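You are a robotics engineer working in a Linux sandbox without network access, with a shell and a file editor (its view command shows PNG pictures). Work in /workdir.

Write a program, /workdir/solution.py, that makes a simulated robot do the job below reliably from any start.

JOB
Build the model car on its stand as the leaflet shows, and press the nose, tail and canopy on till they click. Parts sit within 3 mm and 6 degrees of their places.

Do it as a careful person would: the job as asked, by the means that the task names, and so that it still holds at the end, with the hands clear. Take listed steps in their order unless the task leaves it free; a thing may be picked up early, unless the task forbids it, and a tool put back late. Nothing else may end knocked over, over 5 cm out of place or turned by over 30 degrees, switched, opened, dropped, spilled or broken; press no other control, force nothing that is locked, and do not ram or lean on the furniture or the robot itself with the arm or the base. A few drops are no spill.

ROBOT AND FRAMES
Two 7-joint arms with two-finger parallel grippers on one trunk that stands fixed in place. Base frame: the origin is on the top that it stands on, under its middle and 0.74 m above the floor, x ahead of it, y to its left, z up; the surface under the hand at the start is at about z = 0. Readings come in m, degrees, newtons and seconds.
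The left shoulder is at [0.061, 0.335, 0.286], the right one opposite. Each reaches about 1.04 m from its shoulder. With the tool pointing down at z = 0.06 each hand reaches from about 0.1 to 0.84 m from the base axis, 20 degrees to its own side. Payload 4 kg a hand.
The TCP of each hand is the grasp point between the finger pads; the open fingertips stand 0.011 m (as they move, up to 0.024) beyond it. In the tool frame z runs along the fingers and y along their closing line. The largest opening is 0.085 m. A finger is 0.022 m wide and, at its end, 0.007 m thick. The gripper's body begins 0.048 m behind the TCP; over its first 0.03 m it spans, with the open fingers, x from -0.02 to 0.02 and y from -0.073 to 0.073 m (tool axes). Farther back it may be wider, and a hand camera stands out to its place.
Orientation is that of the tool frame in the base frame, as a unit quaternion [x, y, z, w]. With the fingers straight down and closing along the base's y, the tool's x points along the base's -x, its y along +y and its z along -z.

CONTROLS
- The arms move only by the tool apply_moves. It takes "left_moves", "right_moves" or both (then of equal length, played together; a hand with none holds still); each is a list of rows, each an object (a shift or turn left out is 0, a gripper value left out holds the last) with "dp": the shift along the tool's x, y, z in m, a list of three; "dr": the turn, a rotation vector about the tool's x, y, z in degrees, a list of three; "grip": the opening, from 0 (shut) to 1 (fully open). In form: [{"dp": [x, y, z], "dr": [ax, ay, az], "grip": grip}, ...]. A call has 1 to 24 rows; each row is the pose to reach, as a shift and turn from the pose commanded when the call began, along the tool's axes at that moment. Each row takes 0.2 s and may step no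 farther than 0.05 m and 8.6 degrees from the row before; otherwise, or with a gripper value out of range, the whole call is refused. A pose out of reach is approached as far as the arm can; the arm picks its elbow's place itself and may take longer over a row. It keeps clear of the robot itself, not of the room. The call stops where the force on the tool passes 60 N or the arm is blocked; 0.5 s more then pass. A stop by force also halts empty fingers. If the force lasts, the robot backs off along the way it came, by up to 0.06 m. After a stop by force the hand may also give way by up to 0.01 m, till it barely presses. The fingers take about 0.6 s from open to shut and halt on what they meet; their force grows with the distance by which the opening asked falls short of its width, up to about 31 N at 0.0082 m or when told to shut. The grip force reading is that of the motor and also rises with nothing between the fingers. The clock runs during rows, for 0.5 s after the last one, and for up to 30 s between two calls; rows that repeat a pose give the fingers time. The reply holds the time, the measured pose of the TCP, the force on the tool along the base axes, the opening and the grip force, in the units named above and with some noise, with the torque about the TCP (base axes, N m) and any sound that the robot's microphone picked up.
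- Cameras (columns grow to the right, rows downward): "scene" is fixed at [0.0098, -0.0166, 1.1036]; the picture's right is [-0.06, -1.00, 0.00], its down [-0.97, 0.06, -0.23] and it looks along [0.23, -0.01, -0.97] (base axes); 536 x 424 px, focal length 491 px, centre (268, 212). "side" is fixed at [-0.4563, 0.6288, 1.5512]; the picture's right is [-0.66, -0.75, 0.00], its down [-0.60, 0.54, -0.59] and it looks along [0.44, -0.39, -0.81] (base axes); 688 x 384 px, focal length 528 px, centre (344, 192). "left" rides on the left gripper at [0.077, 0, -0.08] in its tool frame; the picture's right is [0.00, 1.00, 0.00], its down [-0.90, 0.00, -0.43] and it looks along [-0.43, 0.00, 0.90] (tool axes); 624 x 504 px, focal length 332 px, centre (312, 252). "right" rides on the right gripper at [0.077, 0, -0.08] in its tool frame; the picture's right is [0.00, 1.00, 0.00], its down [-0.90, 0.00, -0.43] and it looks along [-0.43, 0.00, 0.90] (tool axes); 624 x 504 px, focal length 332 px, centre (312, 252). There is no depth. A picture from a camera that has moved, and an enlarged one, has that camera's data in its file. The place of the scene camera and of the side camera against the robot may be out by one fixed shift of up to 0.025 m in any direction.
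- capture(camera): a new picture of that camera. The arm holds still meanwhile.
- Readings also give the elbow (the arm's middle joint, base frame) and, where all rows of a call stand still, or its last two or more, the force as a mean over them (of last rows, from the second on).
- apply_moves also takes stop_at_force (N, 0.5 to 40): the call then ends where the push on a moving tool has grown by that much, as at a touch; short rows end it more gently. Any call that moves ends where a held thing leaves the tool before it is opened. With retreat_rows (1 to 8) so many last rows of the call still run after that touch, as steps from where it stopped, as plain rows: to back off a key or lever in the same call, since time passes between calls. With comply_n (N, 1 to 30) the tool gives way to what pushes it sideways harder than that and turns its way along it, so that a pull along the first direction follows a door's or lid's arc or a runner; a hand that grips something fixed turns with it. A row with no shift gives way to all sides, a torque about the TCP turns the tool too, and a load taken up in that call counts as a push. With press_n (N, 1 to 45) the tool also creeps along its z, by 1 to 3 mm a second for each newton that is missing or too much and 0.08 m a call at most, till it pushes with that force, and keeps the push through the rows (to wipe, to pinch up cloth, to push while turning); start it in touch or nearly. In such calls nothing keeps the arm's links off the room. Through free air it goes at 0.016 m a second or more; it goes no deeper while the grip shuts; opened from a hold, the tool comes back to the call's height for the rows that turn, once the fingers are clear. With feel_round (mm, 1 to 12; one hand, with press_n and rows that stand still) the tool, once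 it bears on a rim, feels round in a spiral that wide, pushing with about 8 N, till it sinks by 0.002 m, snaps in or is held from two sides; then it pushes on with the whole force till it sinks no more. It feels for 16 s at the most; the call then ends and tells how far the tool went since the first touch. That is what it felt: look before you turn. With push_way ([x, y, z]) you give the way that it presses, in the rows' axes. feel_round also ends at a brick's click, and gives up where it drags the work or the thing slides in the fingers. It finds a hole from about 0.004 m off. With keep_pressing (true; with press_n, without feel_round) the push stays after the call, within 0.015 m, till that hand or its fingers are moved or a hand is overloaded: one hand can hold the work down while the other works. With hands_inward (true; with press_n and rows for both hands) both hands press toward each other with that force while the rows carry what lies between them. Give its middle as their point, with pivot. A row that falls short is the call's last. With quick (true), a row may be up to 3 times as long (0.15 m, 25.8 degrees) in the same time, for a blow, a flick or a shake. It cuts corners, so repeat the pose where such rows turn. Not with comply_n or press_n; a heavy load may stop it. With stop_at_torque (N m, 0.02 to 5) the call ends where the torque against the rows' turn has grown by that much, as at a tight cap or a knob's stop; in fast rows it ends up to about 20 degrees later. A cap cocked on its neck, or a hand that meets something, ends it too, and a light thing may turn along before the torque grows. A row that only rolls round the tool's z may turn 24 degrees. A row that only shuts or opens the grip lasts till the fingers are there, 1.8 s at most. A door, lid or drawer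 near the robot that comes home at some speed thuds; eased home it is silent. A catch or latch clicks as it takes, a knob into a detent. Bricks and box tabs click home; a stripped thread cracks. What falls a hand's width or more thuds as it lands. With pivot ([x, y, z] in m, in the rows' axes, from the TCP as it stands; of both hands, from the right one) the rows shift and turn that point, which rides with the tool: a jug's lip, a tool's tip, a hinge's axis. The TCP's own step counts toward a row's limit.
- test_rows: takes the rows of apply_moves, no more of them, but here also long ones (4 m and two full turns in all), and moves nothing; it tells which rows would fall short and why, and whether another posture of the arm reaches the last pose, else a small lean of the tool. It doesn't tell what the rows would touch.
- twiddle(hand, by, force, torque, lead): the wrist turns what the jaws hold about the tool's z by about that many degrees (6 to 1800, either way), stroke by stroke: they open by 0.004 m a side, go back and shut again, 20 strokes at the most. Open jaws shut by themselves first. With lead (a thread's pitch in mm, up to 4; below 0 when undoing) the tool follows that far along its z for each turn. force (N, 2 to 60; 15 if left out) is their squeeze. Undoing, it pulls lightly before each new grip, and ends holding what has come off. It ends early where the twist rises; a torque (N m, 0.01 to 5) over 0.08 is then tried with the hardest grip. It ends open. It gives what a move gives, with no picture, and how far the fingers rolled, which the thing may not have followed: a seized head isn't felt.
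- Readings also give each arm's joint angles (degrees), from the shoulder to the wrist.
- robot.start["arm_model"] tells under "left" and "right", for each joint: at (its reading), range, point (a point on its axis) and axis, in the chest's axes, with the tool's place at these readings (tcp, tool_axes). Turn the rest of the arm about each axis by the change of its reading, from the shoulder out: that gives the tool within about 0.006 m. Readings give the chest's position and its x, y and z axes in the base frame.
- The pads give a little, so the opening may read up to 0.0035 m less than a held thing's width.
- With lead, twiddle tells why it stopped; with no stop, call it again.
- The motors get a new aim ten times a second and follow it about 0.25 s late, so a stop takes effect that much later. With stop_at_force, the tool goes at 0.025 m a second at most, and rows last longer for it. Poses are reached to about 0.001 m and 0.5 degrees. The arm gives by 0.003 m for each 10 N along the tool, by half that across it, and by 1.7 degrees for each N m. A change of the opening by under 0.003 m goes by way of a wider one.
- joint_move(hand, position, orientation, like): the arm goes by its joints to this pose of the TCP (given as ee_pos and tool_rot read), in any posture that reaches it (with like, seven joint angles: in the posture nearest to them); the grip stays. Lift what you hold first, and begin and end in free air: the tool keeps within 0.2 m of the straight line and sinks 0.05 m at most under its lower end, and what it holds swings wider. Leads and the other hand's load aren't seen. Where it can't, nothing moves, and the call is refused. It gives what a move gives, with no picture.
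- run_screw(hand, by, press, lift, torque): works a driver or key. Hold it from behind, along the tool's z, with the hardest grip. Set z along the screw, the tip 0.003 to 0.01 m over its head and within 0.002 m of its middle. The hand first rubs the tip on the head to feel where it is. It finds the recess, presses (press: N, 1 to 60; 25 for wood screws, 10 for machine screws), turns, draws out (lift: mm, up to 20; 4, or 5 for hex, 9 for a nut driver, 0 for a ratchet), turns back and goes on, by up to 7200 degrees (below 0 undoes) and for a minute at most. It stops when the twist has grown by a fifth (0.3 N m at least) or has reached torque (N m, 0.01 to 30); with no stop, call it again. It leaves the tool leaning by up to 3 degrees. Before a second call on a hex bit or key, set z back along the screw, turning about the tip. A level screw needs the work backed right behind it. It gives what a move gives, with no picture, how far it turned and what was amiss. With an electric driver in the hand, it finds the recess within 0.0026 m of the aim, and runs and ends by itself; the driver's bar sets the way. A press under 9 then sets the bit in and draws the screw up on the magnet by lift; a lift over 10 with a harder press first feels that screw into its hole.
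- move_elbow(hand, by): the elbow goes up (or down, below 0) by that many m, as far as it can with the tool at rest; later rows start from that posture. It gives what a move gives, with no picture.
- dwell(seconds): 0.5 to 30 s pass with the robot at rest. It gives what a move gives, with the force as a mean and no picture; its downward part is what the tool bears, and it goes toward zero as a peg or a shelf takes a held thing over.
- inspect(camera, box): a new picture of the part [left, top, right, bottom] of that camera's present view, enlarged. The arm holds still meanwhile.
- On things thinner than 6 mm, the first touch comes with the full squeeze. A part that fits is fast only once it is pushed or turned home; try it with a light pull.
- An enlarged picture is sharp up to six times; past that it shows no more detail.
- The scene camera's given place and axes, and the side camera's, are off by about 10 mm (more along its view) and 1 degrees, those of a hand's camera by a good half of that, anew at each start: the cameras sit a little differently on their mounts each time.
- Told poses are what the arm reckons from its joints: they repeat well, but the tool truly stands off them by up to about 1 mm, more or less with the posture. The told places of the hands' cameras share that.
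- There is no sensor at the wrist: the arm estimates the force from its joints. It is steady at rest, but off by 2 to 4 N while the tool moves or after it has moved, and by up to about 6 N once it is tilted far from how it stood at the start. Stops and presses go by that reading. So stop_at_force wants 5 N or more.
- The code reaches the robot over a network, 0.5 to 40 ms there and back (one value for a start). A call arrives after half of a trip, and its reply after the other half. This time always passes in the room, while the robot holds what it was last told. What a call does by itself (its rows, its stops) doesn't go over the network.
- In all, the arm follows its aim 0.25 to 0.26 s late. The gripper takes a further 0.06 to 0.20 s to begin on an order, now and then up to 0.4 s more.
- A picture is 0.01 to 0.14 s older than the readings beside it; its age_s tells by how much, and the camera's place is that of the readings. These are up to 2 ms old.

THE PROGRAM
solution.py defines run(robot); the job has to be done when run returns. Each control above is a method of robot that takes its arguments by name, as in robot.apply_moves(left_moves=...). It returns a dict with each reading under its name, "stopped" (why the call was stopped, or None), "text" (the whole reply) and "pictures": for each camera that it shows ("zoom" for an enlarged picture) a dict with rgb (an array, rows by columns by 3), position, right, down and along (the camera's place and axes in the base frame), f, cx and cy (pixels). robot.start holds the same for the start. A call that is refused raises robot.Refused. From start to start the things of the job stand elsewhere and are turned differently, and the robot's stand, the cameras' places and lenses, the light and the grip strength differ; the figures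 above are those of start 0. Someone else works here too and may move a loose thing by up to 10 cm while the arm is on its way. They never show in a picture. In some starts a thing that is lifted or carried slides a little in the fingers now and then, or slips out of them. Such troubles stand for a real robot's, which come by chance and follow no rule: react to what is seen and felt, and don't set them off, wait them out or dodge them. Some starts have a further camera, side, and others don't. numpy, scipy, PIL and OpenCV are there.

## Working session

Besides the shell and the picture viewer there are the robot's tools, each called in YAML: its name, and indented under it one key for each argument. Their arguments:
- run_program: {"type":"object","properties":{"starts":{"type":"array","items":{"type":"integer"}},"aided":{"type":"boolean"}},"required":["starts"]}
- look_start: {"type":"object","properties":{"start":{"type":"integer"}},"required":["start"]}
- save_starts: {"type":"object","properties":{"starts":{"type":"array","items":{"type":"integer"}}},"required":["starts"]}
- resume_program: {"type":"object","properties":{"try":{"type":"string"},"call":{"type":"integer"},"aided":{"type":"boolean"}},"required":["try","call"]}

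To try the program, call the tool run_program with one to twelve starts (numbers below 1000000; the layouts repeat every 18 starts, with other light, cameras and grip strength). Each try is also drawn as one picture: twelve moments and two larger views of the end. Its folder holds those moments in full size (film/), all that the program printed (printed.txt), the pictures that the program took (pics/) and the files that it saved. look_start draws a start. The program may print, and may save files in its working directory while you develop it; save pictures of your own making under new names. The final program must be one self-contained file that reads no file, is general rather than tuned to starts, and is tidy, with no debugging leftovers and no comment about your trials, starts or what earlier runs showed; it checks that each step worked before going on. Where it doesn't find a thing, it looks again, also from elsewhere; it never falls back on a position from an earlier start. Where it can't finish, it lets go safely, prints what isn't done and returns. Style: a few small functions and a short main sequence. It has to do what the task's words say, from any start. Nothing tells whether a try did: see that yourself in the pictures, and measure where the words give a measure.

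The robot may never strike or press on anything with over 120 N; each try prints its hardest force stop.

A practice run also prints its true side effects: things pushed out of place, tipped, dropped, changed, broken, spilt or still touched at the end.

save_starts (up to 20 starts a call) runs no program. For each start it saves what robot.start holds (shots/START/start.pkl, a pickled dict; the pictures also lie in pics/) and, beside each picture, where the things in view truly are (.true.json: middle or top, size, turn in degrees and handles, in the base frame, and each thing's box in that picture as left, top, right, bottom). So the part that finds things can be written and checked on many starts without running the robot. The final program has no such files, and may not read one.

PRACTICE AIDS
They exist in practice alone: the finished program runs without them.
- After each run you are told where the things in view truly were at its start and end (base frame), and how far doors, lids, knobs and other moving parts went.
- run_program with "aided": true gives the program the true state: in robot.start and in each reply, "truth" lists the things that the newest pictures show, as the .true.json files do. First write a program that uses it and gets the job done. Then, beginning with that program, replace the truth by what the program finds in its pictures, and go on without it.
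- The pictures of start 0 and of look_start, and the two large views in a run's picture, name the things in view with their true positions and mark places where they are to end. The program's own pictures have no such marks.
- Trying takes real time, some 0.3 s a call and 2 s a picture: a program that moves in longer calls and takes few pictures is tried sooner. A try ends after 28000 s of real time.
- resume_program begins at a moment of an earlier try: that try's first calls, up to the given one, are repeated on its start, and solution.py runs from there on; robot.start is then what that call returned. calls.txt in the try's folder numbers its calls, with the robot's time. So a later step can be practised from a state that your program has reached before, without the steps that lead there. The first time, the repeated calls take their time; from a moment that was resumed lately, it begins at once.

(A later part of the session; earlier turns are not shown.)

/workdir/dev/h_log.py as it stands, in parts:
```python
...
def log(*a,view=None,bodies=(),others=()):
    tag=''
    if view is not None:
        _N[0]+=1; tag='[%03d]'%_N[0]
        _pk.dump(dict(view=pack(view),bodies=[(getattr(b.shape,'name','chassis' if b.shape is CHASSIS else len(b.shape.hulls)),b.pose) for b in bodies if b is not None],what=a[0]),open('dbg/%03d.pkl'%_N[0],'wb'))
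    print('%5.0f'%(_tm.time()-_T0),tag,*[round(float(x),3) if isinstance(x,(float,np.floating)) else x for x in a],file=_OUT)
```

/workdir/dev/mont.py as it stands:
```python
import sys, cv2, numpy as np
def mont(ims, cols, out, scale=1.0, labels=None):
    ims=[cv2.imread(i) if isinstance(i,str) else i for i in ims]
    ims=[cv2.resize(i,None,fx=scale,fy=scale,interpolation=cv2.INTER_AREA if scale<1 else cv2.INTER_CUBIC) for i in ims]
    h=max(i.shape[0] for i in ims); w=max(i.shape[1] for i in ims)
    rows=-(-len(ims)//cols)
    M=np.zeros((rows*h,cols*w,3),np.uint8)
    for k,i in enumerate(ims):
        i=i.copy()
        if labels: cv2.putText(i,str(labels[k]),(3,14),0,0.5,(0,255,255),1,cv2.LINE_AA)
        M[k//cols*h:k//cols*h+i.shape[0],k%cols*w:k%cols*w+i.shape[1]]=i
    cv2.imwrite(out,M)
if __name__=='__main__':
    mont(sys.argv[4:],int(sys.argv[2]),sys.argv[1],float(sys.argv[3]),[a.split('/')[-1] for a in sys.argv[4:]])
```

```bash
cd /workdir && n=$(grep -n "PLAN canopy" runs/027_start72/log.txt | head -1 | cut -d: -f1); sed -n "$((n-6)),$((n+16))p" runs/027_start72/log.txt | sed -E 's/ +/ /g' | cut -c1-200; grep "PLAN canopy" runs/027_start72/log.txt | sed -E 's/ +/ /g' | cut -c1-100 | awk '{print $4,$5}' | uniq -c; echo; n=$(grep -n "PLAN wheel" runs/027_start80/log.txt | sed -n 2p | cut -d: -f1); sed -n "$((n)),$((n+60))p" runs/027_start80/log.txt | sed -E 's/ +/ /g' | cut -c1-170; ls runs/027_start72/film
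```

```text
 1229 [138] mounted tail 0.531 [-0.287 0.844 0.27 ] [0.071 0.043 0.216] 0.761 [-0.602 0.776 1.221]
 1229 elbow right [ 0.17 -0.21 0.674] [ 0.165 -0.207 0.674]
 1237 press 8 [-0.24 -0.413 -0.943] [2. 0.1 8.9] ['heard: snap']
 1243 [139] car 0.564 0.882 [ 0.051 -0.243 -0.019] [0. 0. 0.101]
 1245 [140] mounted tail 0.842 [-0.124 0.63 -0.004] [0.037 0.014 0.003] 0.839 [-0.077 0.637 0.118]
 1245 pressed -0.943 ['heard: snap']
 1249 PLAN canopy left 8.258 0.059 [ 0.26 0. -0.966] 0 687.3
 1249 elbow right [ 0.086 -0.142 0.661] [ 0.161 -0.208 0.676]
 1251 elbow left [0.082 0.366 0.705] [0.087 0.346 0.705]
 1253 stopped left out of reach [ 1.8 -0.3 0.5] [ 0.228 -0.389 0.152]
 1253 short left [0. 0. 0.] [ 60.7 64.6 -48.6 41.9 40.4 70.7 9. ] [ 1.8 -0.3 0.5]
 1253 swing [75.411 58.736 0. 40.784 -6.994 66.995 27.544] [ 60.7 64.6 -48.6 41.9 40.4 70.7 9. ]
 1254 stopped left out of reach [ 2.1 -0.3 0.5] [ 0.228 -0.389 0.153]
 1254 short left [0. 0. 0.] [ 60.6 64.5 -48.7 41.9 40.4 70.7 9.1] [ 2.1 -0.3 0.5]
 1254 refused it found no way there; nothing moved
 1254 SETBACK the left arm refused: it found no way there; nothing moved
 1254 stopped left out of reach [ 1.4 -1.3 0. ] [ 0.228 -0.387 0.154]
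 1254 short left [0. 0. 0.] [ 60.4 64.2 -48.7 42.3 40.3 70.6 8.9] [ 1.4 -1.3 0. ]
 1255 PLAN canopy left 8.258 0.059 [ 0.26 0. -0.966] 0 759.4
 1255 elbow left [0.252 0.006 0.473] [ 0.163 -0.009 0.512]
 1256 stopped left out of reach [ 1.7 -1.4 0.2] [ 0.228 -0.387 0.154]
 1256 short left [0. 0. 0.] [ 60.5 64.2 -48.7 42.3 40.3 70.6 8.9] [ 1.7 -1.4 0.2]
 1256 swing [ 75.414 58.746 0. 40.761 -6.993 67.009 -152.46 ] [ 60.5 64.2 -48.7 42.3 40.3 70.6 8.9]
     16 left 8.258

 405 PLAN wheel set left 3.014 0.012 [ 0.5 0. -0.866] 0 166.6
 406 elbow left [0.276 0.157 0.603] [0.159 0.118 0.636]
 415 [042] before pick 0.87 [ 0.5 0.01 -0. ] [-0. -0. -0.114]
 418 gripped 0.012 0.012 44.2 [ 1.9 -0.7 1.4] [-0.171 -0.095 0.582]
 419 SETBACK the wheel set slipped out of the fingers
 420 stopped left stopped in row 2 (left hand): the held thing left the tool; the commanded pose is now the measured one [ 1.4 -0.3 0.1] [0.098 0.191 0.086]
 420 short left [0. 0. 0.] [ 68.6 28.7 5.5 134.4 -8.9 47.3 -90.1] [ 1.4 -0.3 0.1]
 420 elbow left [0.139 0.143 0.654] [0.13 0.197 0.679]
 422 [043] survey [0.255 0.191 0. ] None
 431 [044] found wheel set 0.624 [0.038 0.251 0.017] [0. 0. 1.]
 433 PLAN wheel set right 3.014 0.012 [ 0.5 0. -0.866] 0 73.6
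 433 elbow left [0.005 0.444 0.687] [-0.021 0.422 0.688]
 435 elbow right [ 0.141 -0.383 0.695] [ 0.13 -0.396 0.695]
 445 [045] before pick 0.777 [ 1.141 0.254 -0. ] [-0. 0. -0.186]
 448 gripped 0.012 0.012 43.6 [-0.4 -1.3 -0.7] [ 0.301 0.066 -0.204]
 449 stopped right stopped in row 7 (right hand): the held thing left the tool; the commanded pose is now the measured one [-2.1 -1. -1. ] [0.048 0.245 0.086]
 449 SETBACK the wheel set slipped out of the fingers
 450 elbow right [ 0.209 -0.114 0.615] [ 0.136 -0.096 0.627]
 453 elbow left [0.129 0.308 0.7 ] [0.1 0.358 0.704]
 456 [046] survey [0.255 0.245 0. ] None
 456 elbow left [-0.046 0.452 0.674] [-0.07 0.42 0.676]
 457 [047] survey [0.255 0.245 0. ] wheel set
 458 elbow left [-0.046 0.452 0.674] [-0.07 0.42 0.676]
 459 [048] survey [0.315 0.205 0. ] None
 460 elbow left [0.004 0.397 0.697] [-0.008 0.38 0.698]
 461 elbow right [ 0.143 -0.383 0.695] [ 0.13 -0.397 0.695]
 463 [049] survey [ 0.315 -0.295 0. ] None
 463 elbow right [-0.063 -0.323 0.688] [-0.057 -0.356 0.689]
 464 elbow left [0.123 0.32 0.702] [0.101 0.358 0.704]
 467 [050] survey [0.315 0.005 0. ] None
 467 elbow left [0.096 0.276 0.702] [0.098 0.277 0.702]
 469 elbow right [ 0.143 -0.38 0.695] [ 0.13 -0.396 0.695]
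 471 [051] survey [ 0.315 -0.095 0. ] None
 471 elbow right [ 0.057 -0.338 0.707] [ 0.059 -0.339 0.707]
 473 elbow left [0.122 0.321 0.702] [0.101 0.358 0.704]
 475 [052] survey [0.315 0.405 0. ] None
 475 elbow left [-0.062 0.392 0.684] [-0.042 0.295 0.693]
 476 elbow right [ 0.146 -0.379 0.695] [ 0.13 -0.397 0.695]
 478 [053] survey [ 0.315 -0.495 0. ] None
 478 elbow right [ 0.001 -0.31 0.702] [ 0.012 -0.295 0.702]
 479 elbow left [0.124 0.319 0.702] [0.101 0.358 0.704]
 481 [054] survey [0.235 0.205 0. ] None
 485 [055] found wheel set 0.227 [0.477 0.113 0.017] [-0. -0. 1.]
 485 elbow left [-0.034 0.443 0.68 ] [-0.034 0.442 0.68 ]
 487 elbow right [ 0.144 -0.378 0.695] [ 0.129 -0.396 0.696]
 489 [056] survey [ 0.235 -0.295 0. ] None
 494 [057] found seat 0.208 [ 0.477 -0.412 0.015] [ 0. -0. 1.]
 497 [058] found seat 0.309 [ 0.491 -0.512 0.014] [0.986 0. 0.164]
 498 elbow right [-0.142 -0.318 0.655] [-0.128 -0.392 0.657]
 500 elbow left [0.126 0.316 0.701] [0.101 0.358 0.704]
 502 [059] survey [0.235 0.005 0. ] None
 502 elbow left [0.075 0.301 0.705] [0.076 0.301 0.705]
 504 elbow right [ 0.145 -0.379 0.695] [ 0.13 -0.396 0.695]
 507 [060] survey [ 0.235 -0.095 0. ] None
 507 elbow right [ 0.008 -0.361 0.702] [ 0.043 -0.379 0.703]
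 509 elbow left [0.125 0.319 0.701] [0.101 0.359 0.704]
 510 [061] survey [0.235 0.405 0. ] None
 515 [062] found seat 0.201 [0.48 0.1 0.015] [-0. -0. 1.]
 515 elbow left [-0.142 0.398 0.649] [-0.092 0.233 0.666]
 517 elbow right [ 0.148 -0.378 0.695] [ 0.13 -0.397 0.695]
 519 [063] survey [ 0.235 -0.495 0. ] None
00_0s.png
01_24s.png
02_66s.png
03_105s.png
04_139s.png
05_176s.png
06_251s.png
07_317s.png
08_398s.png
09_501s.png
10_697s.png
11_802s.png
```

View /workdir/runs/027_start72/film.png

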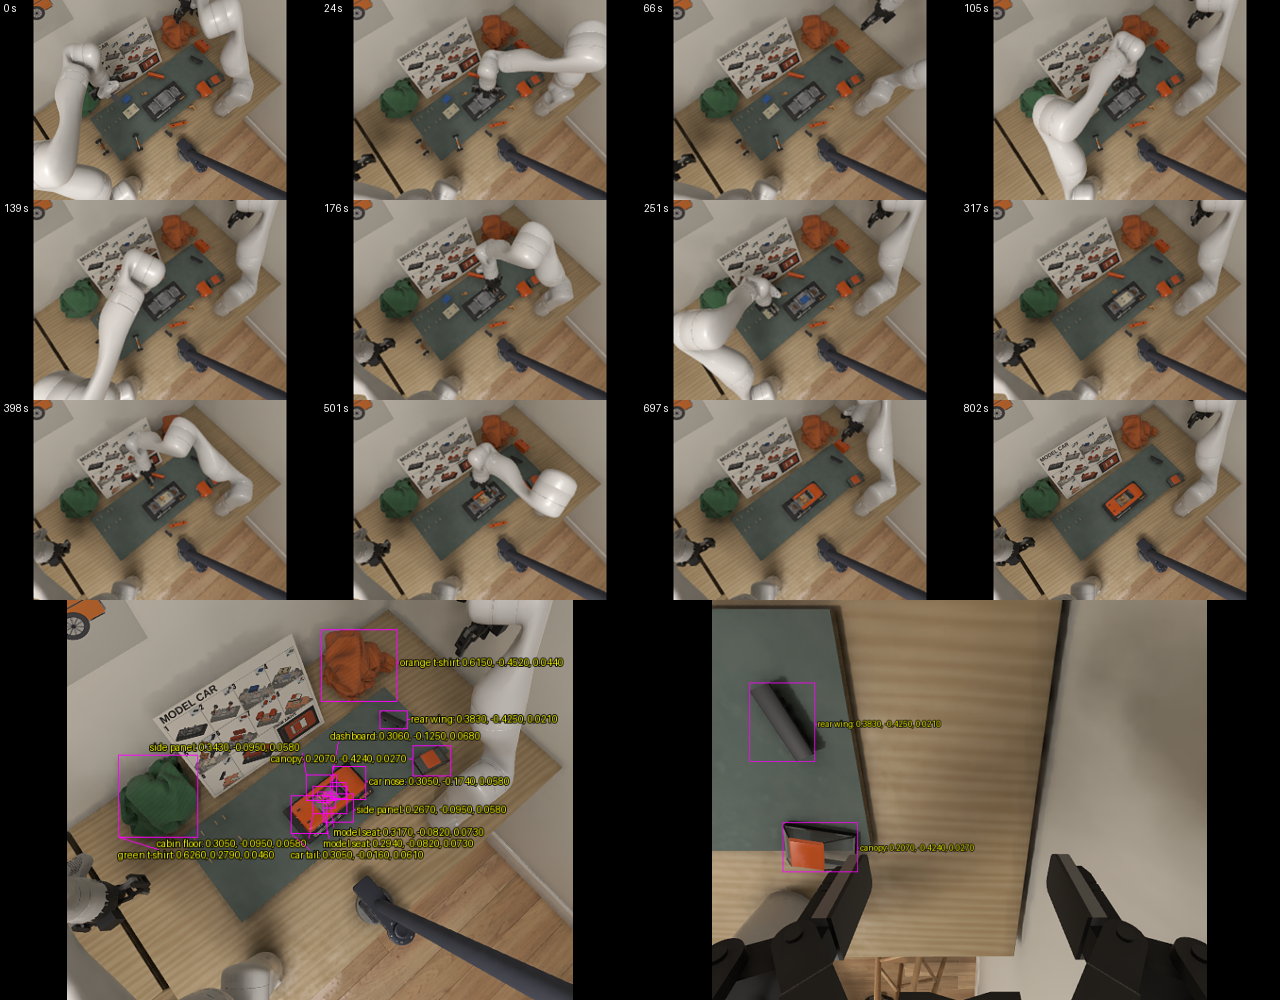

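```bash
cd /workdir && python3 dev/show.py 027_start80 3 0.7 43 44 45 46 54 61; grep -h "PLAN canopy" runs/0*_start18/log.txt runs/013_start0/log.txt | cut -c1-100; grep -c "" runs/027_start80/log.txt; grep " found" runs/027_start80/log.txt | tail -12 | cut -c1-120
```

```text
  855  PLAN canopy left 8.258 0.059 [ 0.26   0.    -0.966] 0 668.5
  799  PLAN canopy left 8.258 0.059 [ 0.26   0.    -0.966] 0 793.4
685
 2000 [328] found rear wing 0.955 [ 0.387 -0.342  0.021] [ 0. -0.  1.]
 2002 [329] found dashboard 0.327 [ 0.383 -0.295  0.036] [ 0. -1.  0.]
 2012 [333] found seat 0.271 [0.477 0.086 0.007] [-0.57   0.191 -0.799]
 2014 [334] found dashboard 0.632 [0.276 0.365 0.019] [0.054 0.375 0.926]
 2021 [337] found seat 0.239 [0.487 0.111 0.014] [ 0.986 -0.     0.164]
 2025 [339] found seat 0.211 [ 0.479 -0.412  0.015] [0. 0. 1.]
 2027 [340] found seat 0.323 [ 0.491 -0.512  0.014] [0.986 0.    0.164]
 2034 [343] found seat 0.145 [ 0.481 -0.335  0.015] [0. 0. 1.]
 2035 [344] found seat 0.205 [ 0.489 -0.403  0.009] [-0. -1.  0.]
 2039 [346] found seat 0.193 [0.479 0.097 0.015] [-0. -0.  1.]
 2043 [348] found seat 0.238 [ 0.48  -0.408  0.015] [0. 0. 1.]
 2056 [351] found wheel set 0.146 [ 0.478 -0.41   0.018] [0. 0. 1.]
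```

View /workdir/v/a.png

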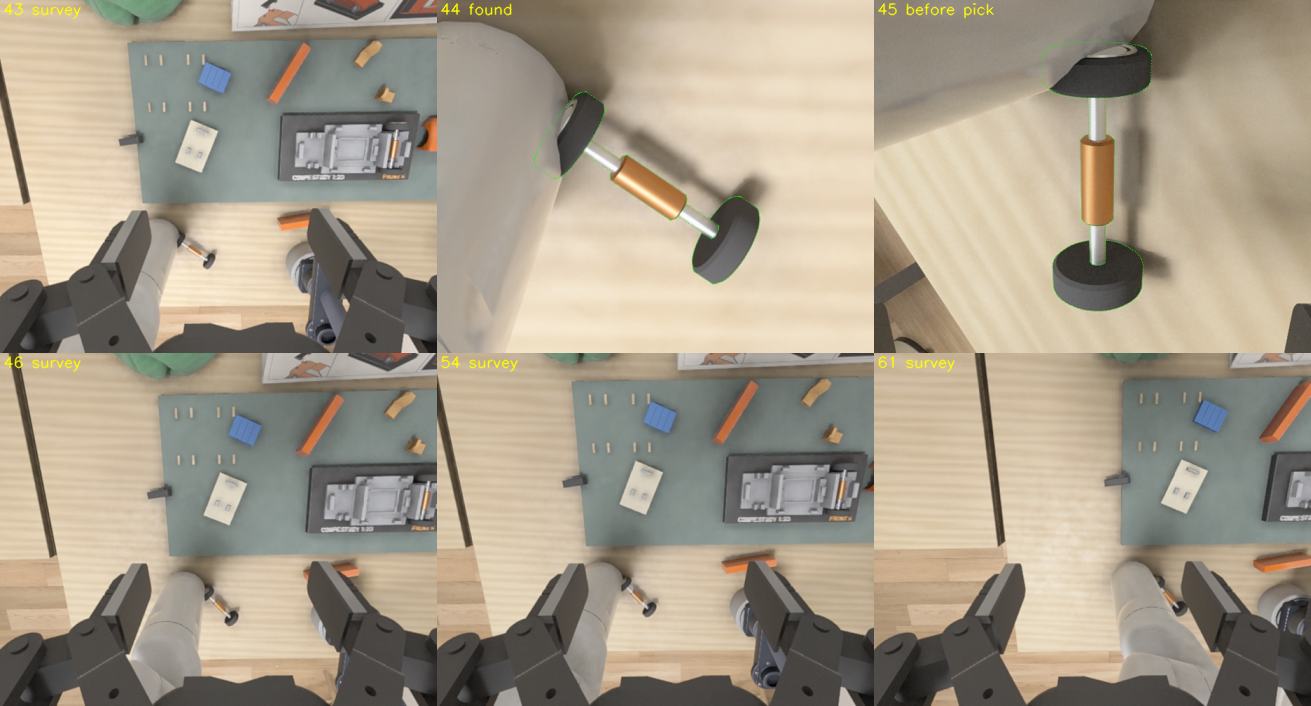

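```bash
cd /workdir && f(){ n=$(grep -n "$2" runs/$1/log.txt | head -1 | cut -d: -f1); echo "== $1"; sed -n "$((n-$3)),$((n+$4))p" runs/$1/log.txt | grep -v " elbow " | sed -E 's/ +/ /g; s/(\.[0-9]{2})[0-9]+/\1/g' | cut -c1-150; }; f 027_start73 "PLAN canopy" 0 62; f 027_start72 "not caught" 4 8; f 027_start85 "not caught" 4 8; f 027_start74 "not caught" 4 8; f 027_start83 "not caught" 4 8; f 027_start89 "not caught" 10 8
```

```text
== 027_start73
 1148 PLAN canopy right 13.08 0.05 [ 0.26 0. -0.96] 0 473.4
 1162 [122] before pick 0.70 [-0.37 -0.06 -0.20] [-0.34 0.48 0.41]
 1163 wide [ 0.11 -0.50 0.66] [ 0.19 -0.47 0.08] [ 0.19 0.36 -0.91] [-70.4 25.6 4.4 137.9 -30.1 38.7 7.1]
 1164 wide [ 0.12 -0.56 0.62] [ 0.20 -0.46 0.03] [ 0.19 0.35 -0.91] [-73.3 35.6 -3.9 142.5 -41.8 23.8 16.6]
 1166 wide [ 0.12 -0.56 0.62] [ 0.20 -0.46 0.03] [ 0.19 0.35 -0.91] [-73.3 35.5 -3.9 142.5 -41.8 23.8 16.6]
 1166 gripped 0.05 0.05 35.9 [0.3 0. 1.3] [-0.36 -0.12 0.45]
 1168 [123] held 0.78 [0.24 0.02 0.28] [ 0.12 -0.23 0.06]
 1174 [124] held 0.59 [ 0.53 -0.50 0.15] [0.16 1.49 0.26]
 1178 [125] held 0.59 [ 0.53 -0.50 0.15] [0.16 1.49 0.26]
 1184 [126] car 0.51 0.86 [-0.00 0.14 0.01] [ 0. -0. -0.11]
 1188 [127] held 0.61 [0.63 0.65 0.09] [ 0.02 0.29 -0.07]
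 1191 [128] held 0.62 [-2.75 1.57 2.80] [ 0.19 -1.94 -0.07]
 1194 [129] car 0.71 0.87 [-0.04 0.16 0.04] [ 0. -0. 0.07]
 1197 lowered 3.0 [-0.07 0.29 4.69] [1.9 1.6 4.6]
 1202 [130] car 0.49 0.71 [ 0.53 0.04 -0.00] [ 0. -0. 0.16]
 1205 [131] mounted canopy 0.38 [ 0.38 -0.13 -0.00] [ 0.03 -0.00 -0.03] 0.59 [-1.56 -4.24 -1.84 ]
 1210 stopped right stopped in row 11 (right hand): the force on the tool changed by as much as was asked; the commanded pose now lies on the row's li
 1213 press 8 [-0.17 -0.42 2.55] [-0.8 1.7 7.3] []
 1216 press 12 [ 0.12 -0.32 -0.94] [-0.2 2.6 3.5] []
 1219 press 17 [ 0.42 -0.12 -1.74] [-3. -1.1 16.8] []
 1221 press 24 [ 0.62 -0.12 -1.94] [-4.1 -2. 24.5] []
 1223 press 32 [ 0.82 -0.12 -2.14] [-3.8 -2.6 31.6] []
 1228 [132] car 0.71 0.88 [-0.19 -0.36 0.01] [-0. -0. -0.09]
 1230 [133] mounted canopy 0.33 [0.99 2.67 0.01] [0.00 0.00 2.18 ] 0.85 [ 0.99 3.91 -0.00]
 1230 pressed -2.14 []
 1230 SETBACK the canopy does not sit in its place
 1234 [134] car 0.70 0.87 [ 0.13 -0.04 0.02 ] [-0. 0. -0.00]
 1237 [135] mounted canopy 0.28 [0.92 2.69 0. ] [0.00 0.00 2.12 ] 0.84 [0.98 3.87 0.00]
 1244 press 8 [-0.44 0.15 -0.84] [-0.5 1.3 7.9] []
 1246 press 12 [-0.34 0.05 -1.14] [-1.1 2.7 12.6] []
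 1248 press 17 [-0.14 -0.04 -1.34] [-1.7 3.9 17.1] []
 1250 press 24 [ 0.05 -0.44 -1.74] [-2.3 5.7 22.9] []
 1251 press 32 [ 0.25 -0.44 -1.94] [-2.9 6.5 30.9] []
 1255 [136] car 0.70 0.92 [ 0.00 -0.04 0.01] [ 0. 0. -0.01]
 1257 [137] mounted canopy 0.35 [0.85 2.41 0.00] [-0.00 -0. 2.05] 0.89 [0.95 3.95 0.21]
 1257 pressed -1.94 []
 1257 SETBACK the canopy does not sit in its place
 1258 PLAN canopy left 12.91 0.05 [ 0.00 0. -1. ] 0 709.6
 1263 [138] before pick 0.73 [-0.27 0.04 0.19 ] [ 0.27 0.28 -0.01]
 1267 gripped 0.05 0.05 35.6 [0.3 0. 2.9] [ 0.24 -0.12 0.54]
 1269 [139] held 0.83 [0.04 0.35 0.26] [-0.16 0.12 0.00]
 1271 [140] held 0.83 [ 0.12 -0.03 -0.32] [ 0.29 -0.07 0.09]
 1275 [141] car 0.59 0.81 [-0.46 -0.23 -0.00] [-0. -0. 0.01]
 1277 [142] held 0.85 [-0.05 -0.02 0.02] [-0.02 -0.02 0.00]
 1279 [143] car 0.38 0.71 [0.07 0.25 0.00] [ 0. -0. -0.15]
 1281 lowered 0.0 [-0.01 -0.19 0.79] [ 0.2 -0.3 2.8]
 1285 [144] car 0.68 0.90 [ 0.01 -0.05 0. ] [-0. 0. 0.16]
 1286 [145] mounted canopy 0.89 [0.04 0.03 0.14] [ 0.02 0.01 -0.28] 0.85 [ 0.03 -0.17 0.61]
 1293 [146] car 0.74 0.92 [0.62 0.04 0.01] [ 0. 0. -0.01]
 1295 [147] mounted canopy 0.89 [-0.10 0.01 0.37 ] [-0.07 -0.02 -0.26] 0.91 [ 0.03 -0.00 0.70]
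 1295 pressed -0.64 ['heard: snap']
 1297 PLAN rear wing right 1.29 0.02 [ 0. 0. -1.] 0 682.7
== 027_start72
 599 [066] before pick 0.96 [ 0.16 -0.08 0. ] [ 0. -0. -0.21]
 602 gripped 0.0 0.00 23.4 [1.9 1.2 2.2] [ 0.37 0.16 -0.36]
 604 SETBACK the seat was not caught
 611 [067] survey [0.36 0.00 0. ] None
 616 [068] found seat 0.67 [ 0.38 -0.08 0.02] [ 0. -0. 1.]
 618 PLAN seat right 0.84 0.00 [ 0.30 0. -0.95] 0 307.8
 626 [069] before pick 0.98 [ 0.29 -0.21 0. ] [ 0. -0. 0.02]
== 027_start85
 640 PLAN seat right 0.84 0.00 [ 0.30 0. -0.95] 0 305.4
 649 [065] before pick 0.97 [0.12 0.27 0. ] [-0. -0. -0.03]
 652 gripped 0.0 0.00 30.9 [ 1.1 -0.4 3.6] [ 0.24 -0.17 -0.26]
 654 SETBACK the seat was not caught
 661 [066] survey [ 0.36 -0.02 0. ] None
 663 [067] found seat 0.84 [0.42 0.02 0.02] [-0. -0. 1.]
 664 PLAN seat left 2.9 0.01 [ 0.00 0. -1. ] 0 333.0
 671 [068] before pick 1.02 [ 0.02 -0.08 0. ] [ 0. -0. 0.22]
 675 gripped 0.01 0.01 38.3 [ 0.3 -0.3 1.8] [-0.07 0.17 0.11]
== 027_start74
 793 PLAN seat left 7.90 0.01 [ 0.00 0. -1. ] 0 400.1
 801 [074] before pick 0.96 [-0.88 0.50 0. ] [ 0. -0. -0.07]
 808 gripped 0.0 0.01 13.2 [-1.9 1.1 4.4] [-0.80 0.48 1.61]
 811 SETBACK the seat was not caught
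 816 [075] survey [0.36 0.38 0. ] None
 823 [076] found seat 0.88 [0.47 0.38 0.02] [-0. -0. 1.]
 825 PLAN seat left 7.35 0.01 [-0.25 0. -0.96] 0 423.1
 833 [077] before pick 0.99 [-0.09 0.39 0. ] [ 0. -0. -0.18]
 837 gripped 0.01 0.01 22.8 [-2.7 1.7 0.9] [ 0.39 0.16 -0.26]
 841 [078] held 0.96 [ 0.52 -0.49 -0.52] [-0.23 0.32 0.01]
== 027_start83
 502 PLAN battery block left 2.12 0.03 [ 0.00 0. -1. ] 0 200.7
 507 [048] before pick 0.79 [-0.11 0.17 0. ] [-0. -0. -0.06]
 511 gripped 0.0 0.03 22.6 [-1.1 0.3 1.3] [ 0.08 -0.75 0.21]
 513 SETBACK the battery block was not caught
 517 [049] survey [0.34 0.31 0. ] None
 520 [050] found battery block 0.70 [0.24 0.29 0.01] [0. 0. 1.]
 522 PLAN battery block right 2.12 0.03 [ 0.00 0. -1. ] 0 87.5
 531 [051] before pick 0.79 [0.08 1.78 0. ] [-0. -0. -0.12]
 534 gripped 0.03 0.03 28.0 [-0.7 -1.4 -0.4] [-0.17 0.27 -0.88]
== 027_start89
 858 [095] car 0.46 0.79 [0.20 0.24 0.03] [ 0. -0. 0.00]
 863 [096] held 0.96 [ 0.04 0.02 -0.03] [ 0.04 -0.01 0.03]
 866 [097] car 0.43 0.76 [-0.15 -0.06 0.03] [-0. -0. 0.05]
 869 lowered 5.5 [ 0.48 -0.45 5.32] [-0.5 -0.2 0.1]
 876 [098] car 0.48 0.80 [-0.02 0.30 0.03] [ 0. -0. 0.03]
 879 [099] mounted side panel 0.92 [-0.08 0.28 0.16] [ 0.05 0.10 -0.16] 0.90 [-0.22 -1.57 2.51]
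 888 PLAN side panel right 2.86 0.03 [ 0. -1. 0.] 1 485.4
 922 [100] before pick 0.82 [ 2.45 0.43 -0. ] [ 0. 0.07 -0. ]
 929 gripped 0.0 0.03 14.3 [-0.2 -0.2 -0.3] [-0.30 -0.30 0.20]
 931 SETBACK the side panel was not caught
 938 [101] survey [0.30 0.06 0. ] None
 953 [102] found side panel 0.95 [0.10 0.13 0.00] [0. 1. 0.]
 956 PLAN side panel right 2.63 0.03 [ 0. -1. 0.] 1 521.4
 978 [103] before pick 0.94 [ 2.44 0.58 -0. ] [ 0. 0.11 -0. ]
```

```bash
cd /workdir && python3 dev/show.py 027_start73 2 1.0 123 125 127 128
```

```text
(no output)
```

View /workdir/v/a.png

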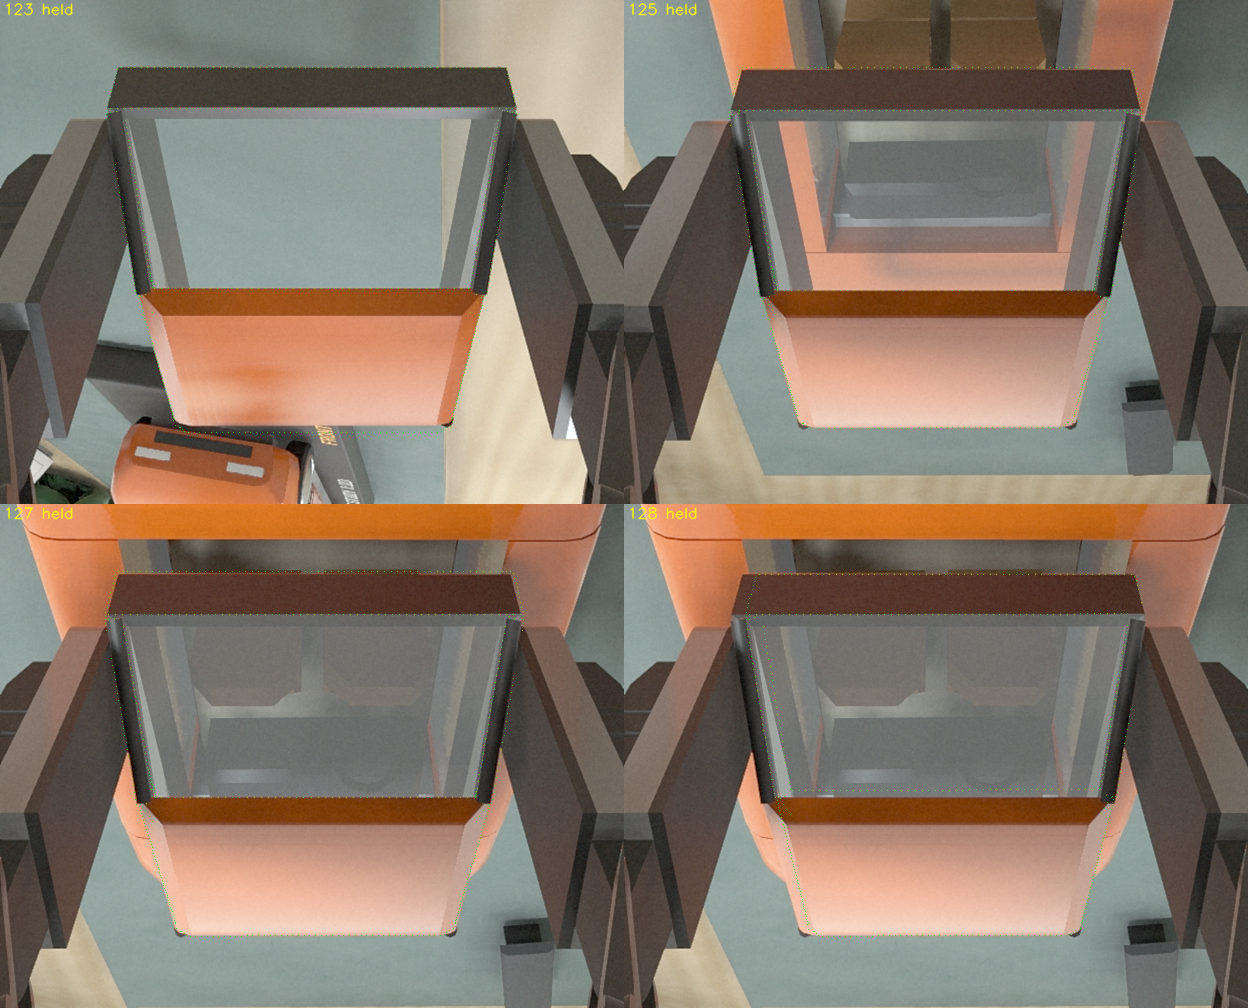

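```bash
cd /workdir && python3 - <<'E'
import glob,re,numpy as np
first=[];later=[]
for d in sorted(glob.glob('runs/01[89]_*')+glob.glob('runs/02[17]_*')):
    L=open(d+'/log.txt').read().splitlines()
    part=None;k=0
    for l in L:
        if 'PLAN' in l: part=' '.join(l.split()[2:4])
        if 'gripped' in l: k=0
        if '] held' in l:
            v=list(map(float,re.findall(r'-?\d+\.\d*',l.split('held')[1])))
            (later if k else first).append((v,d[5:],part,l.split()[1])); k+=1
for name,a in (('first',first),('later',later)):
    y=np.abs([r[0][2] for r in a]); print(name,len(a),np.percentile(y,[50,90,99,100]))
    for r in a:
        if abs(r[0][2])>(1.2 if name=='first' else 0.7): print('  ',r)
E
```

```text
first 586 [0.3265 0.7815 1.4383 3.156 ]
   ([0.884, 0.092, -1.31, 0.146, -0.047, 0.152, 0.474], '018_start18', 'nose left', '[123]')
   ([0.902, 0.268, -1.258, -0.363, 0.045, 0.156, -0.127], '018_start23', 'cabin floor', '[057]')
   ([0.762, 0.704, 1.734, -1.252, 0.369, -0.544, 0.274], '018_start23', 'dashboard right', '[084]')
   ([0.918, -0.143, -1.268, -0.245, -1.513, -0.096, 0.282], '018_start23', 'side panel', '[096]')
   ([0.951, 0.446, -1.474, 0.266, -0.086, -0.109, -0.18], '018_start23', 'side panel', '[106]')
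   ([0.813, -0.101, 1.634, -0.251, -0.199, -0.155, 0.087], '018_start23', 'tail right', '[129]')
   ([0.797, 0.48, -1.432, -0.958, 1.249, 0.378, 2.895], '018_start34', 'seat left', '[080]')
   ([0.909, 2.66, 1.547, 3.4, -4.827, -1.19, 3.855], '019_start29', 'canopy left', '[131]')
   ([0.789, 0.767, -1.243, -1.637, 1.824, -0.221, 0.858], '021_start65', 'seat left', '[075]')
   ([0.929, 2.286, 1.533, 2.465, -4.131, -0.95, 3.511], '021_start65', 'canopy left', '[132]')
   ([0.898, 0.313, 1.273, 0.23, -0.113, -0.158, -0.829], '021_start66', 'battery block', '[048]')
   ([1.03, -0.095, -1.282, 1.109, -1.032, 0.476, -0.275], '021_start67', 'side panel', '[102]')
   ([0.903, 0.3, 1.376, -0.484, -0.215, 0.836, 0.164], '027_start76', 'cabin floor', '[058]')
   ([0.891, 5.318, -3.156, 4.754, 0.997, 6.805, 1.611], '027_start76', 'side panel', '[098]')
later 1134 [0.161   0.522   1.29231 2.491  ]
   ([0.812, -0.342, 0.726, -0.231, -0.587, 0.293, -0.054], '018_start18', 'nose left', '[124]')
   ([0.984, 0.03, 0.901, 0.527, 0.11, -0.053, 0.073], '018_start18', 'rear wing', '[154]')
   ([0.848, 0.783, 0.773, -0.013, 0.0, 0.034, 0.046], '018_start23', 'wheel set', '[034]')
   ([0.917, 0.683, 1.21, 0.322, 0.094, 0.115, 0.276], '018_start23', 'battery block', '[050]')
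   ([0.962, 0.476, 1.706, 0.087, 0.138, -0.09, -0.032], '018_start23', 'cabin floor', '[058]')
   ([0.925, -0.168, 2.491, -0.253, -0.997, 0.108, -0.887], '018_start23', 'seat right', '[066]')
   ([0.921, 0.621, 1.323, 1.213, 1.518, 0.251, 1.162], '018_start23', 'seat left', '[074]')
   ([0.993, 0.78, 0.723, -0.109, 0.2, 0.281, -0.248], '018_start23', 'side panel', '[097]')
   ([0.746, 0.262, -1.723, 0.268, 0.486, 0.107, -0.033], '018_start23', 'nose right', '[120]')
   ([0.777, 2.797, -1.427, 0.192, 0.144, 0.161, -0.132], '018_start23', 'tail right', '[130]')
   ([0.809, 0.522, -1.461, 0.308, 0.009, -0.004, -0.051], '018_start23', 'canopy left', '[140]')
   ([0.989, 2.132, 1.45, -0.402, 0.115, 0.027, -0.13], '018_start23', 'rear wing', '[150]')
   ([0.909, 0.051, 0.924, 0.632, -0.087, 0.263, 0.172], '018_start26', 'seat right', '[072]')
   ([0.916, -0.063, 0.961, 0.205, 0.498, 0.006, -0.016], '018_start26', 'rear wing', '[140]')
   ([0.781, 0.169, -0.78, 0.338, -0.0, -0.273, -0.039], '018_start34', 'wheel set', '[037]')
   ([0.832, -0.035, -0.749, -1.1, 0.0, -0.281, -0.024], '018_start34', 'wheel set', '[045]')
   ([0.996, 0.523, 0.781, -0.508, -0.028, 0.165, 0.05], '018_start34', 'side panel', '[120]')
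   ([0.941, -0.623, -0.701, 2.325, -0.462, 6.768, 0.122], '018_start34', 'side panel', '[122]')
   ([0.888, 1.655, 0.932, -3.161, -1.472, 0.461, -0.086], '018_start35', 'seat right', '[075]')
   ([0.84, 0.372, -1.087, -0.06, 0.245, -0.139, -0.028], '018_start35', 'side panel', '[112]')
   ([0.807, 0.209, -0.794, -0.001, -0.145, 0.48, 0.118], '018_start35', 'tail right', '[130]')
   ([0.962, 0.408, -0.923, 0.057, -0.008, 0.103, -0.072], '019_start21', 'rear wing', '[147]')
   ([0.832, -0.389, -0.857, 0.46, 0.647, 0.064, 0.837], '019_start24', 'seat right', '[065]')
   ([0.886, 0.537, -0.701, -0.125, 0.375, -0.059, 0.131], '019_start24', 'canopy right', '[127]')
   ([0.936, 1.405, 0.716, -1.008, 1.4, -0.355, 1.114], '019_start28', 'seat right', '[078]')
   ([0.998, -0.143, 0.729, -0.143, 0.006, 0.103, -0.108], '019_start28', 'side panel', '[105]')
   ([0.433, 0.357, -0.864, 2.29, -0.735, 4.654, -0.425], '019_start28', 'canopy right', '[133]')
   ([0.987, -0.362, 0.721, -0.409, -1.044, 0.421, -0.805], '019_start29', 'seat left', '[075]')
   ([0.957, -0.228, -1.011, 0.367, 0.161, -0.211, -0.188], '019_start30', 'side panel', '[105]')
   ([0.846, 0.911, 1.061, -2.149, 0.213, 1.252, 0.079], '019_start30', 'rear wing', '[143]')
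   ([0.622, -1.234, -1.05, 1.84, -0.482, 0.056, -0.194], '019_start40', 'canopy right', '[143]')
   ([0.869, -0.773, 0.772, 0.118, 0.193, -0.262, -0.003], '021_start61', 'seat left', '[077]')
   ([1.008, -0.491, -0.942, -0.096, 0.534, 0.026, 0.095], '021_start61', 'side panel', '[126]')
   ([0.958, 0.68, -1.059, -0.777, -0.099, 0.341, -0.138], '021_start62', 'side panel', '[089]')
   ([0.97, 0.581, -0.894, 0.033, -0.568, -0.296, -0.265], '021_start63', 'seat left', '[069]')
   ([0.91, -0.295, 0.726, -0.299, -0.078, -0.155, 0.077], '021_start66', 'cabin floor', '[057]')
   ([0.931, -0.077, 1.021, -0.415, -0.49, -0.217, 0.021], '021_start68', 'battery block', '[053]')
   ([0.455, -1.585, -2.309, 5.963, -2.695, -5.512, 1.595], '021_start70', 'canopy left', '[129]')
   ([0.898, -0.13, -1.411, 5.773, -10.316, 0.077, -0.043], '021_start70', 'canopy left', '[130]')
   ([0.975, 0.691, -0.808, 0.182, -0.476, -0.22, -0.316], '021_start71', 'seat left', '[073]')
   ([0.687, 1.272, 0.739, 0.258, 0.892, 0.373, 0.1], '021_start71', 'nose left', '[131]')
   ([0.655, -3.395, -2.27, -0.921, 6.378, 19.585, 4.088], '027_start72', 'seat left', '[082]')
   ([0.62, -2.752, 1.573, 2.804, 0.19, -1.947, -0.071], '027_start73', 'canopy right', '[128]')
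   ([0.819, -0.441, -0.954, 0.439, 0.695, -0.312, 0.107], '027_start74', 'seat left', '[089]')
   ([1.011, -2.966, 2.172, -6.378, -1.916, -6.944, -0.997], '027_start76', 'side panel', '[100]')
   ([0.809, 3.207, 0.987, -4.149, 0.646, -1.944, 0.44], '027_start77', 'dashboard right', '[091]')
   ([0.82, -2.688, -1.015, 3.605, -1.072, 1.711, -0.881], '027_start77', 'dashboard right', '[093]')
   ([0.928, 0.344, -0.729, 0.27, -0.147, 0.062, -0.213], '027_start83', 'cabin floor', '[061]')
   ([0.989, 1.269, 0.805, 0.156, -0.081, 0.54, -0.407], '027_start85', 'rear wing', '[148]')
   ([1.015, 0.543, -1.23, 0.137, 0.178, 0.154, 0.571], '027_start89', 'side panel', '[108]')
```

```bash
cd /workdir && ls dev; cat dev/show.py; cat dev/t_held*.py 2>/dev/null | head -50
```

```text
base.py
brief.sh
close.pkl
col.pkl
data.py
e1.py
e2.py
e3.py
ed.py
edge.py
ev.sh
events.sh
fake.py
fit_ch.py
fit_p.py
g.sh
h_drag.py
h_drop.py
h_empty.py
h_exp.py
h_log.py
h_survey.py
h_try.py
he.pkl
kin.py
meas.py
mont.py
parts.py
plans.sh
s_close.py
s_lab.py
show.py
sol.py
sol_old.py
t_car.py
t_carfit.py
t_carfit2.py
t_carre.py
t_carstat.py
t_chock.py
t_close.py
t_col.py
t_find.py
t_grid.py
t_held2.py
t_heldre.py
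t_heldstat.py
t_mc.py
t_mstat.py
t_over.py
t_pal.py
t_partoff.py
t_plan.py
t_stand.py
t_twins.py
tune.py
import sys,pickle,glob,os
sys.path.insert(0,'/workdir/dev')
from sol import *
import sol
from mont import mont
np.set_printoptions(precision=3, suppress=True, linewidth=170)
THICK=int(os.environ.get("TH",1))
SH={p.name:p for p in (WHEELS,BATTERY,FLOOR,SEAT,DASHBOARD,PANEL,NOSE,TAIL,CANOPY,WING)}; SH['chassis']=CHASSIS; SH['stand']=STAND
COUNTS=list(np.cumsum([1+len(CHASSIS.hulls)]+[len(s.part.hulls) for s in LEAFLET]))
sol.log=lambda *a,**k:None
def unpack(d):
    T=d['told']
    pic=dict(right=T[:3,0],down=T[:3,1],along=T[:3,2],position=T[:3,3],rgb=cv2.imdecode(d['png'],1),f=d['f'],cx=d['middle'][0]+.5,cy=d['middle'][1]+.5)
    return View(pic,(0,0,0),inv(T)@d['pose'],[hand_at(p,o*MM) for p,o in d['hands']],d.get('board'))
def draw(view,bodies,gamma=0.7,count=8000):
    im=np.uint8(255*(view.rgb[...,::-1]/255.)**gamma).copy()
    for k,b in enumerate(bodies):
        _,px,_=view.edges(b,[o for o in bodies if o is not b],count)
        for p in np.rint(px).astype(int): im[p[1]:p[1]+THICK,p[0]:p[0]+THICK]=[(0,255,0),(255,255,0),(255,0,255)][min(k,1)]
    return im
def load(run,n):
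    d=pickle.load(open(f'/workdir/runs/{run}/dbg/{int(n):03d}.pkl','rb'))
    return unpack(d['view']),[Body(SH[n] if n in SH else assembly(COUNTS.index(n)),p) for n,p in d['bodies']],d['what']
if __name__=='__main__':
    run,cols,scale=sys.argv[1],int(sys.argv[2]),float(sys.argv[3])
    ims,labels=[],[]
    for n in sys.argv[4:]:
        r=run
        if ':' in n: r,n=n.split(':')
        raw=n.endswith('r'); n=n.rstrip('r')
        v,b,w=load(r,n); ims.append(draw(v,[] if raw else b)); labels.append(f'{n} {w}')
    mont(ims,cols,'/workdir/v/a.png',scale,labels)
from show import *
import time
class A:
    def __init__(s,v,b): s.v=v; s.tool=v.blockers[0].pose; s.held=b.moved(inv(s.tool))
    def look(s,*a): return s.v
sol.log=lambda *a,**k: print(*a)
v,(b,),_=load('015_start11',134)
v0,(b0,),_=load('015_start11',133)
tool=v.blockers[0].pose
prior=b0.moved(pose(0.05*Z))
a=A(v,prior); t=time.time()
try: see_held(a)
except Setback as e: print(e)
print(time.time()-t)
mont([draw(v0,[b0]),draw(v,[prior]),draw(v,[a.held.moved(a.tool)])],3,'/workdir/v/a.png',0.75,['before','prior','seen'])
from show import *
from multiprocessing import Pool
import re
TIGHT=(2e-4,2e-4,2e-4,0.005,0.005,0.005)
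def one(run):
    R=os.path.basename(run); prev=None; out=[]; k=0
    for l in open(run+'/log.txt'):
        if 'gripped' in l: prev=None; k=0
        m=re.search(r'\[(\d{3})\] held ([\d.]+)',l)
        if not m: continue
        v,(b,),_=load(R,m[1]); tool=v.blockers[0].pose; k+=1
        if prev is not None:
            p=prev.moved(tool); s,t=refine(v,p,reaches=FINE[2:],slack=TIGHT); d=abs(t.corners-b.corners).max()/MM
            f=support(v,b,(),600)
            if d>0.9 and f-s<0.22: out.append('%s %s #%d %-5s %.2f %.2f %s %.1f'%(R[2:].replace('_start','/'),m[1],k,b.shape.name[:5],f,s,' '.join(map(str,((b.centre-t.centre)@tool[:3,:3]/MM).round(1))),angle_between(b.pose,t.pose)))
        prev=b.moved(inv(tool))
    return out
if __name__=='__main__':
    for o in Pool(2).map(one,sorted(glob.glob('/workdir/runs/'+sys.argv[1]))): print(*o,sep='\n',end='\n' if o else '')
from show import *
import collections
res=collections.defaultdict(list)
for run in sorted(glob.glob('/workdir/runs/'+sys.argv[1])):
    run=os.path.basename(run)
    for f in sorted(glob.glob(f'/workdir/runs/{run}/dbg/*.pkl')):
        d=pickle.load(open(f,'rb'))
        if d['what']!='held': continue
        (n,P),=d['bodies']; T,o=d['view']['hands'][0]; L=inv(T)@P; part=SH[n]
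        h=min(part.holds,key=lambda h:abs(h[2]-o)-10*abs((L[:3,:3]@unit(np.array(h[1])))[1]))
        c=L[:3,:3]@unit(np.array(h[1])); c*=np.sign(c[1])
        res[n,run].append([np.degrees(c[0]),np.degrees(c[2]),apply(L,np.multiply(h[0],MM))[1]/MM,o-h[2]])
for k in sorted(res):
    if k[0] in sys.argv[2:] or len(sys.argv)==2:
        a=np.array(res[k]); print(k,len(a),np.median(a,0).round(1),a.std(0).round(1))
```

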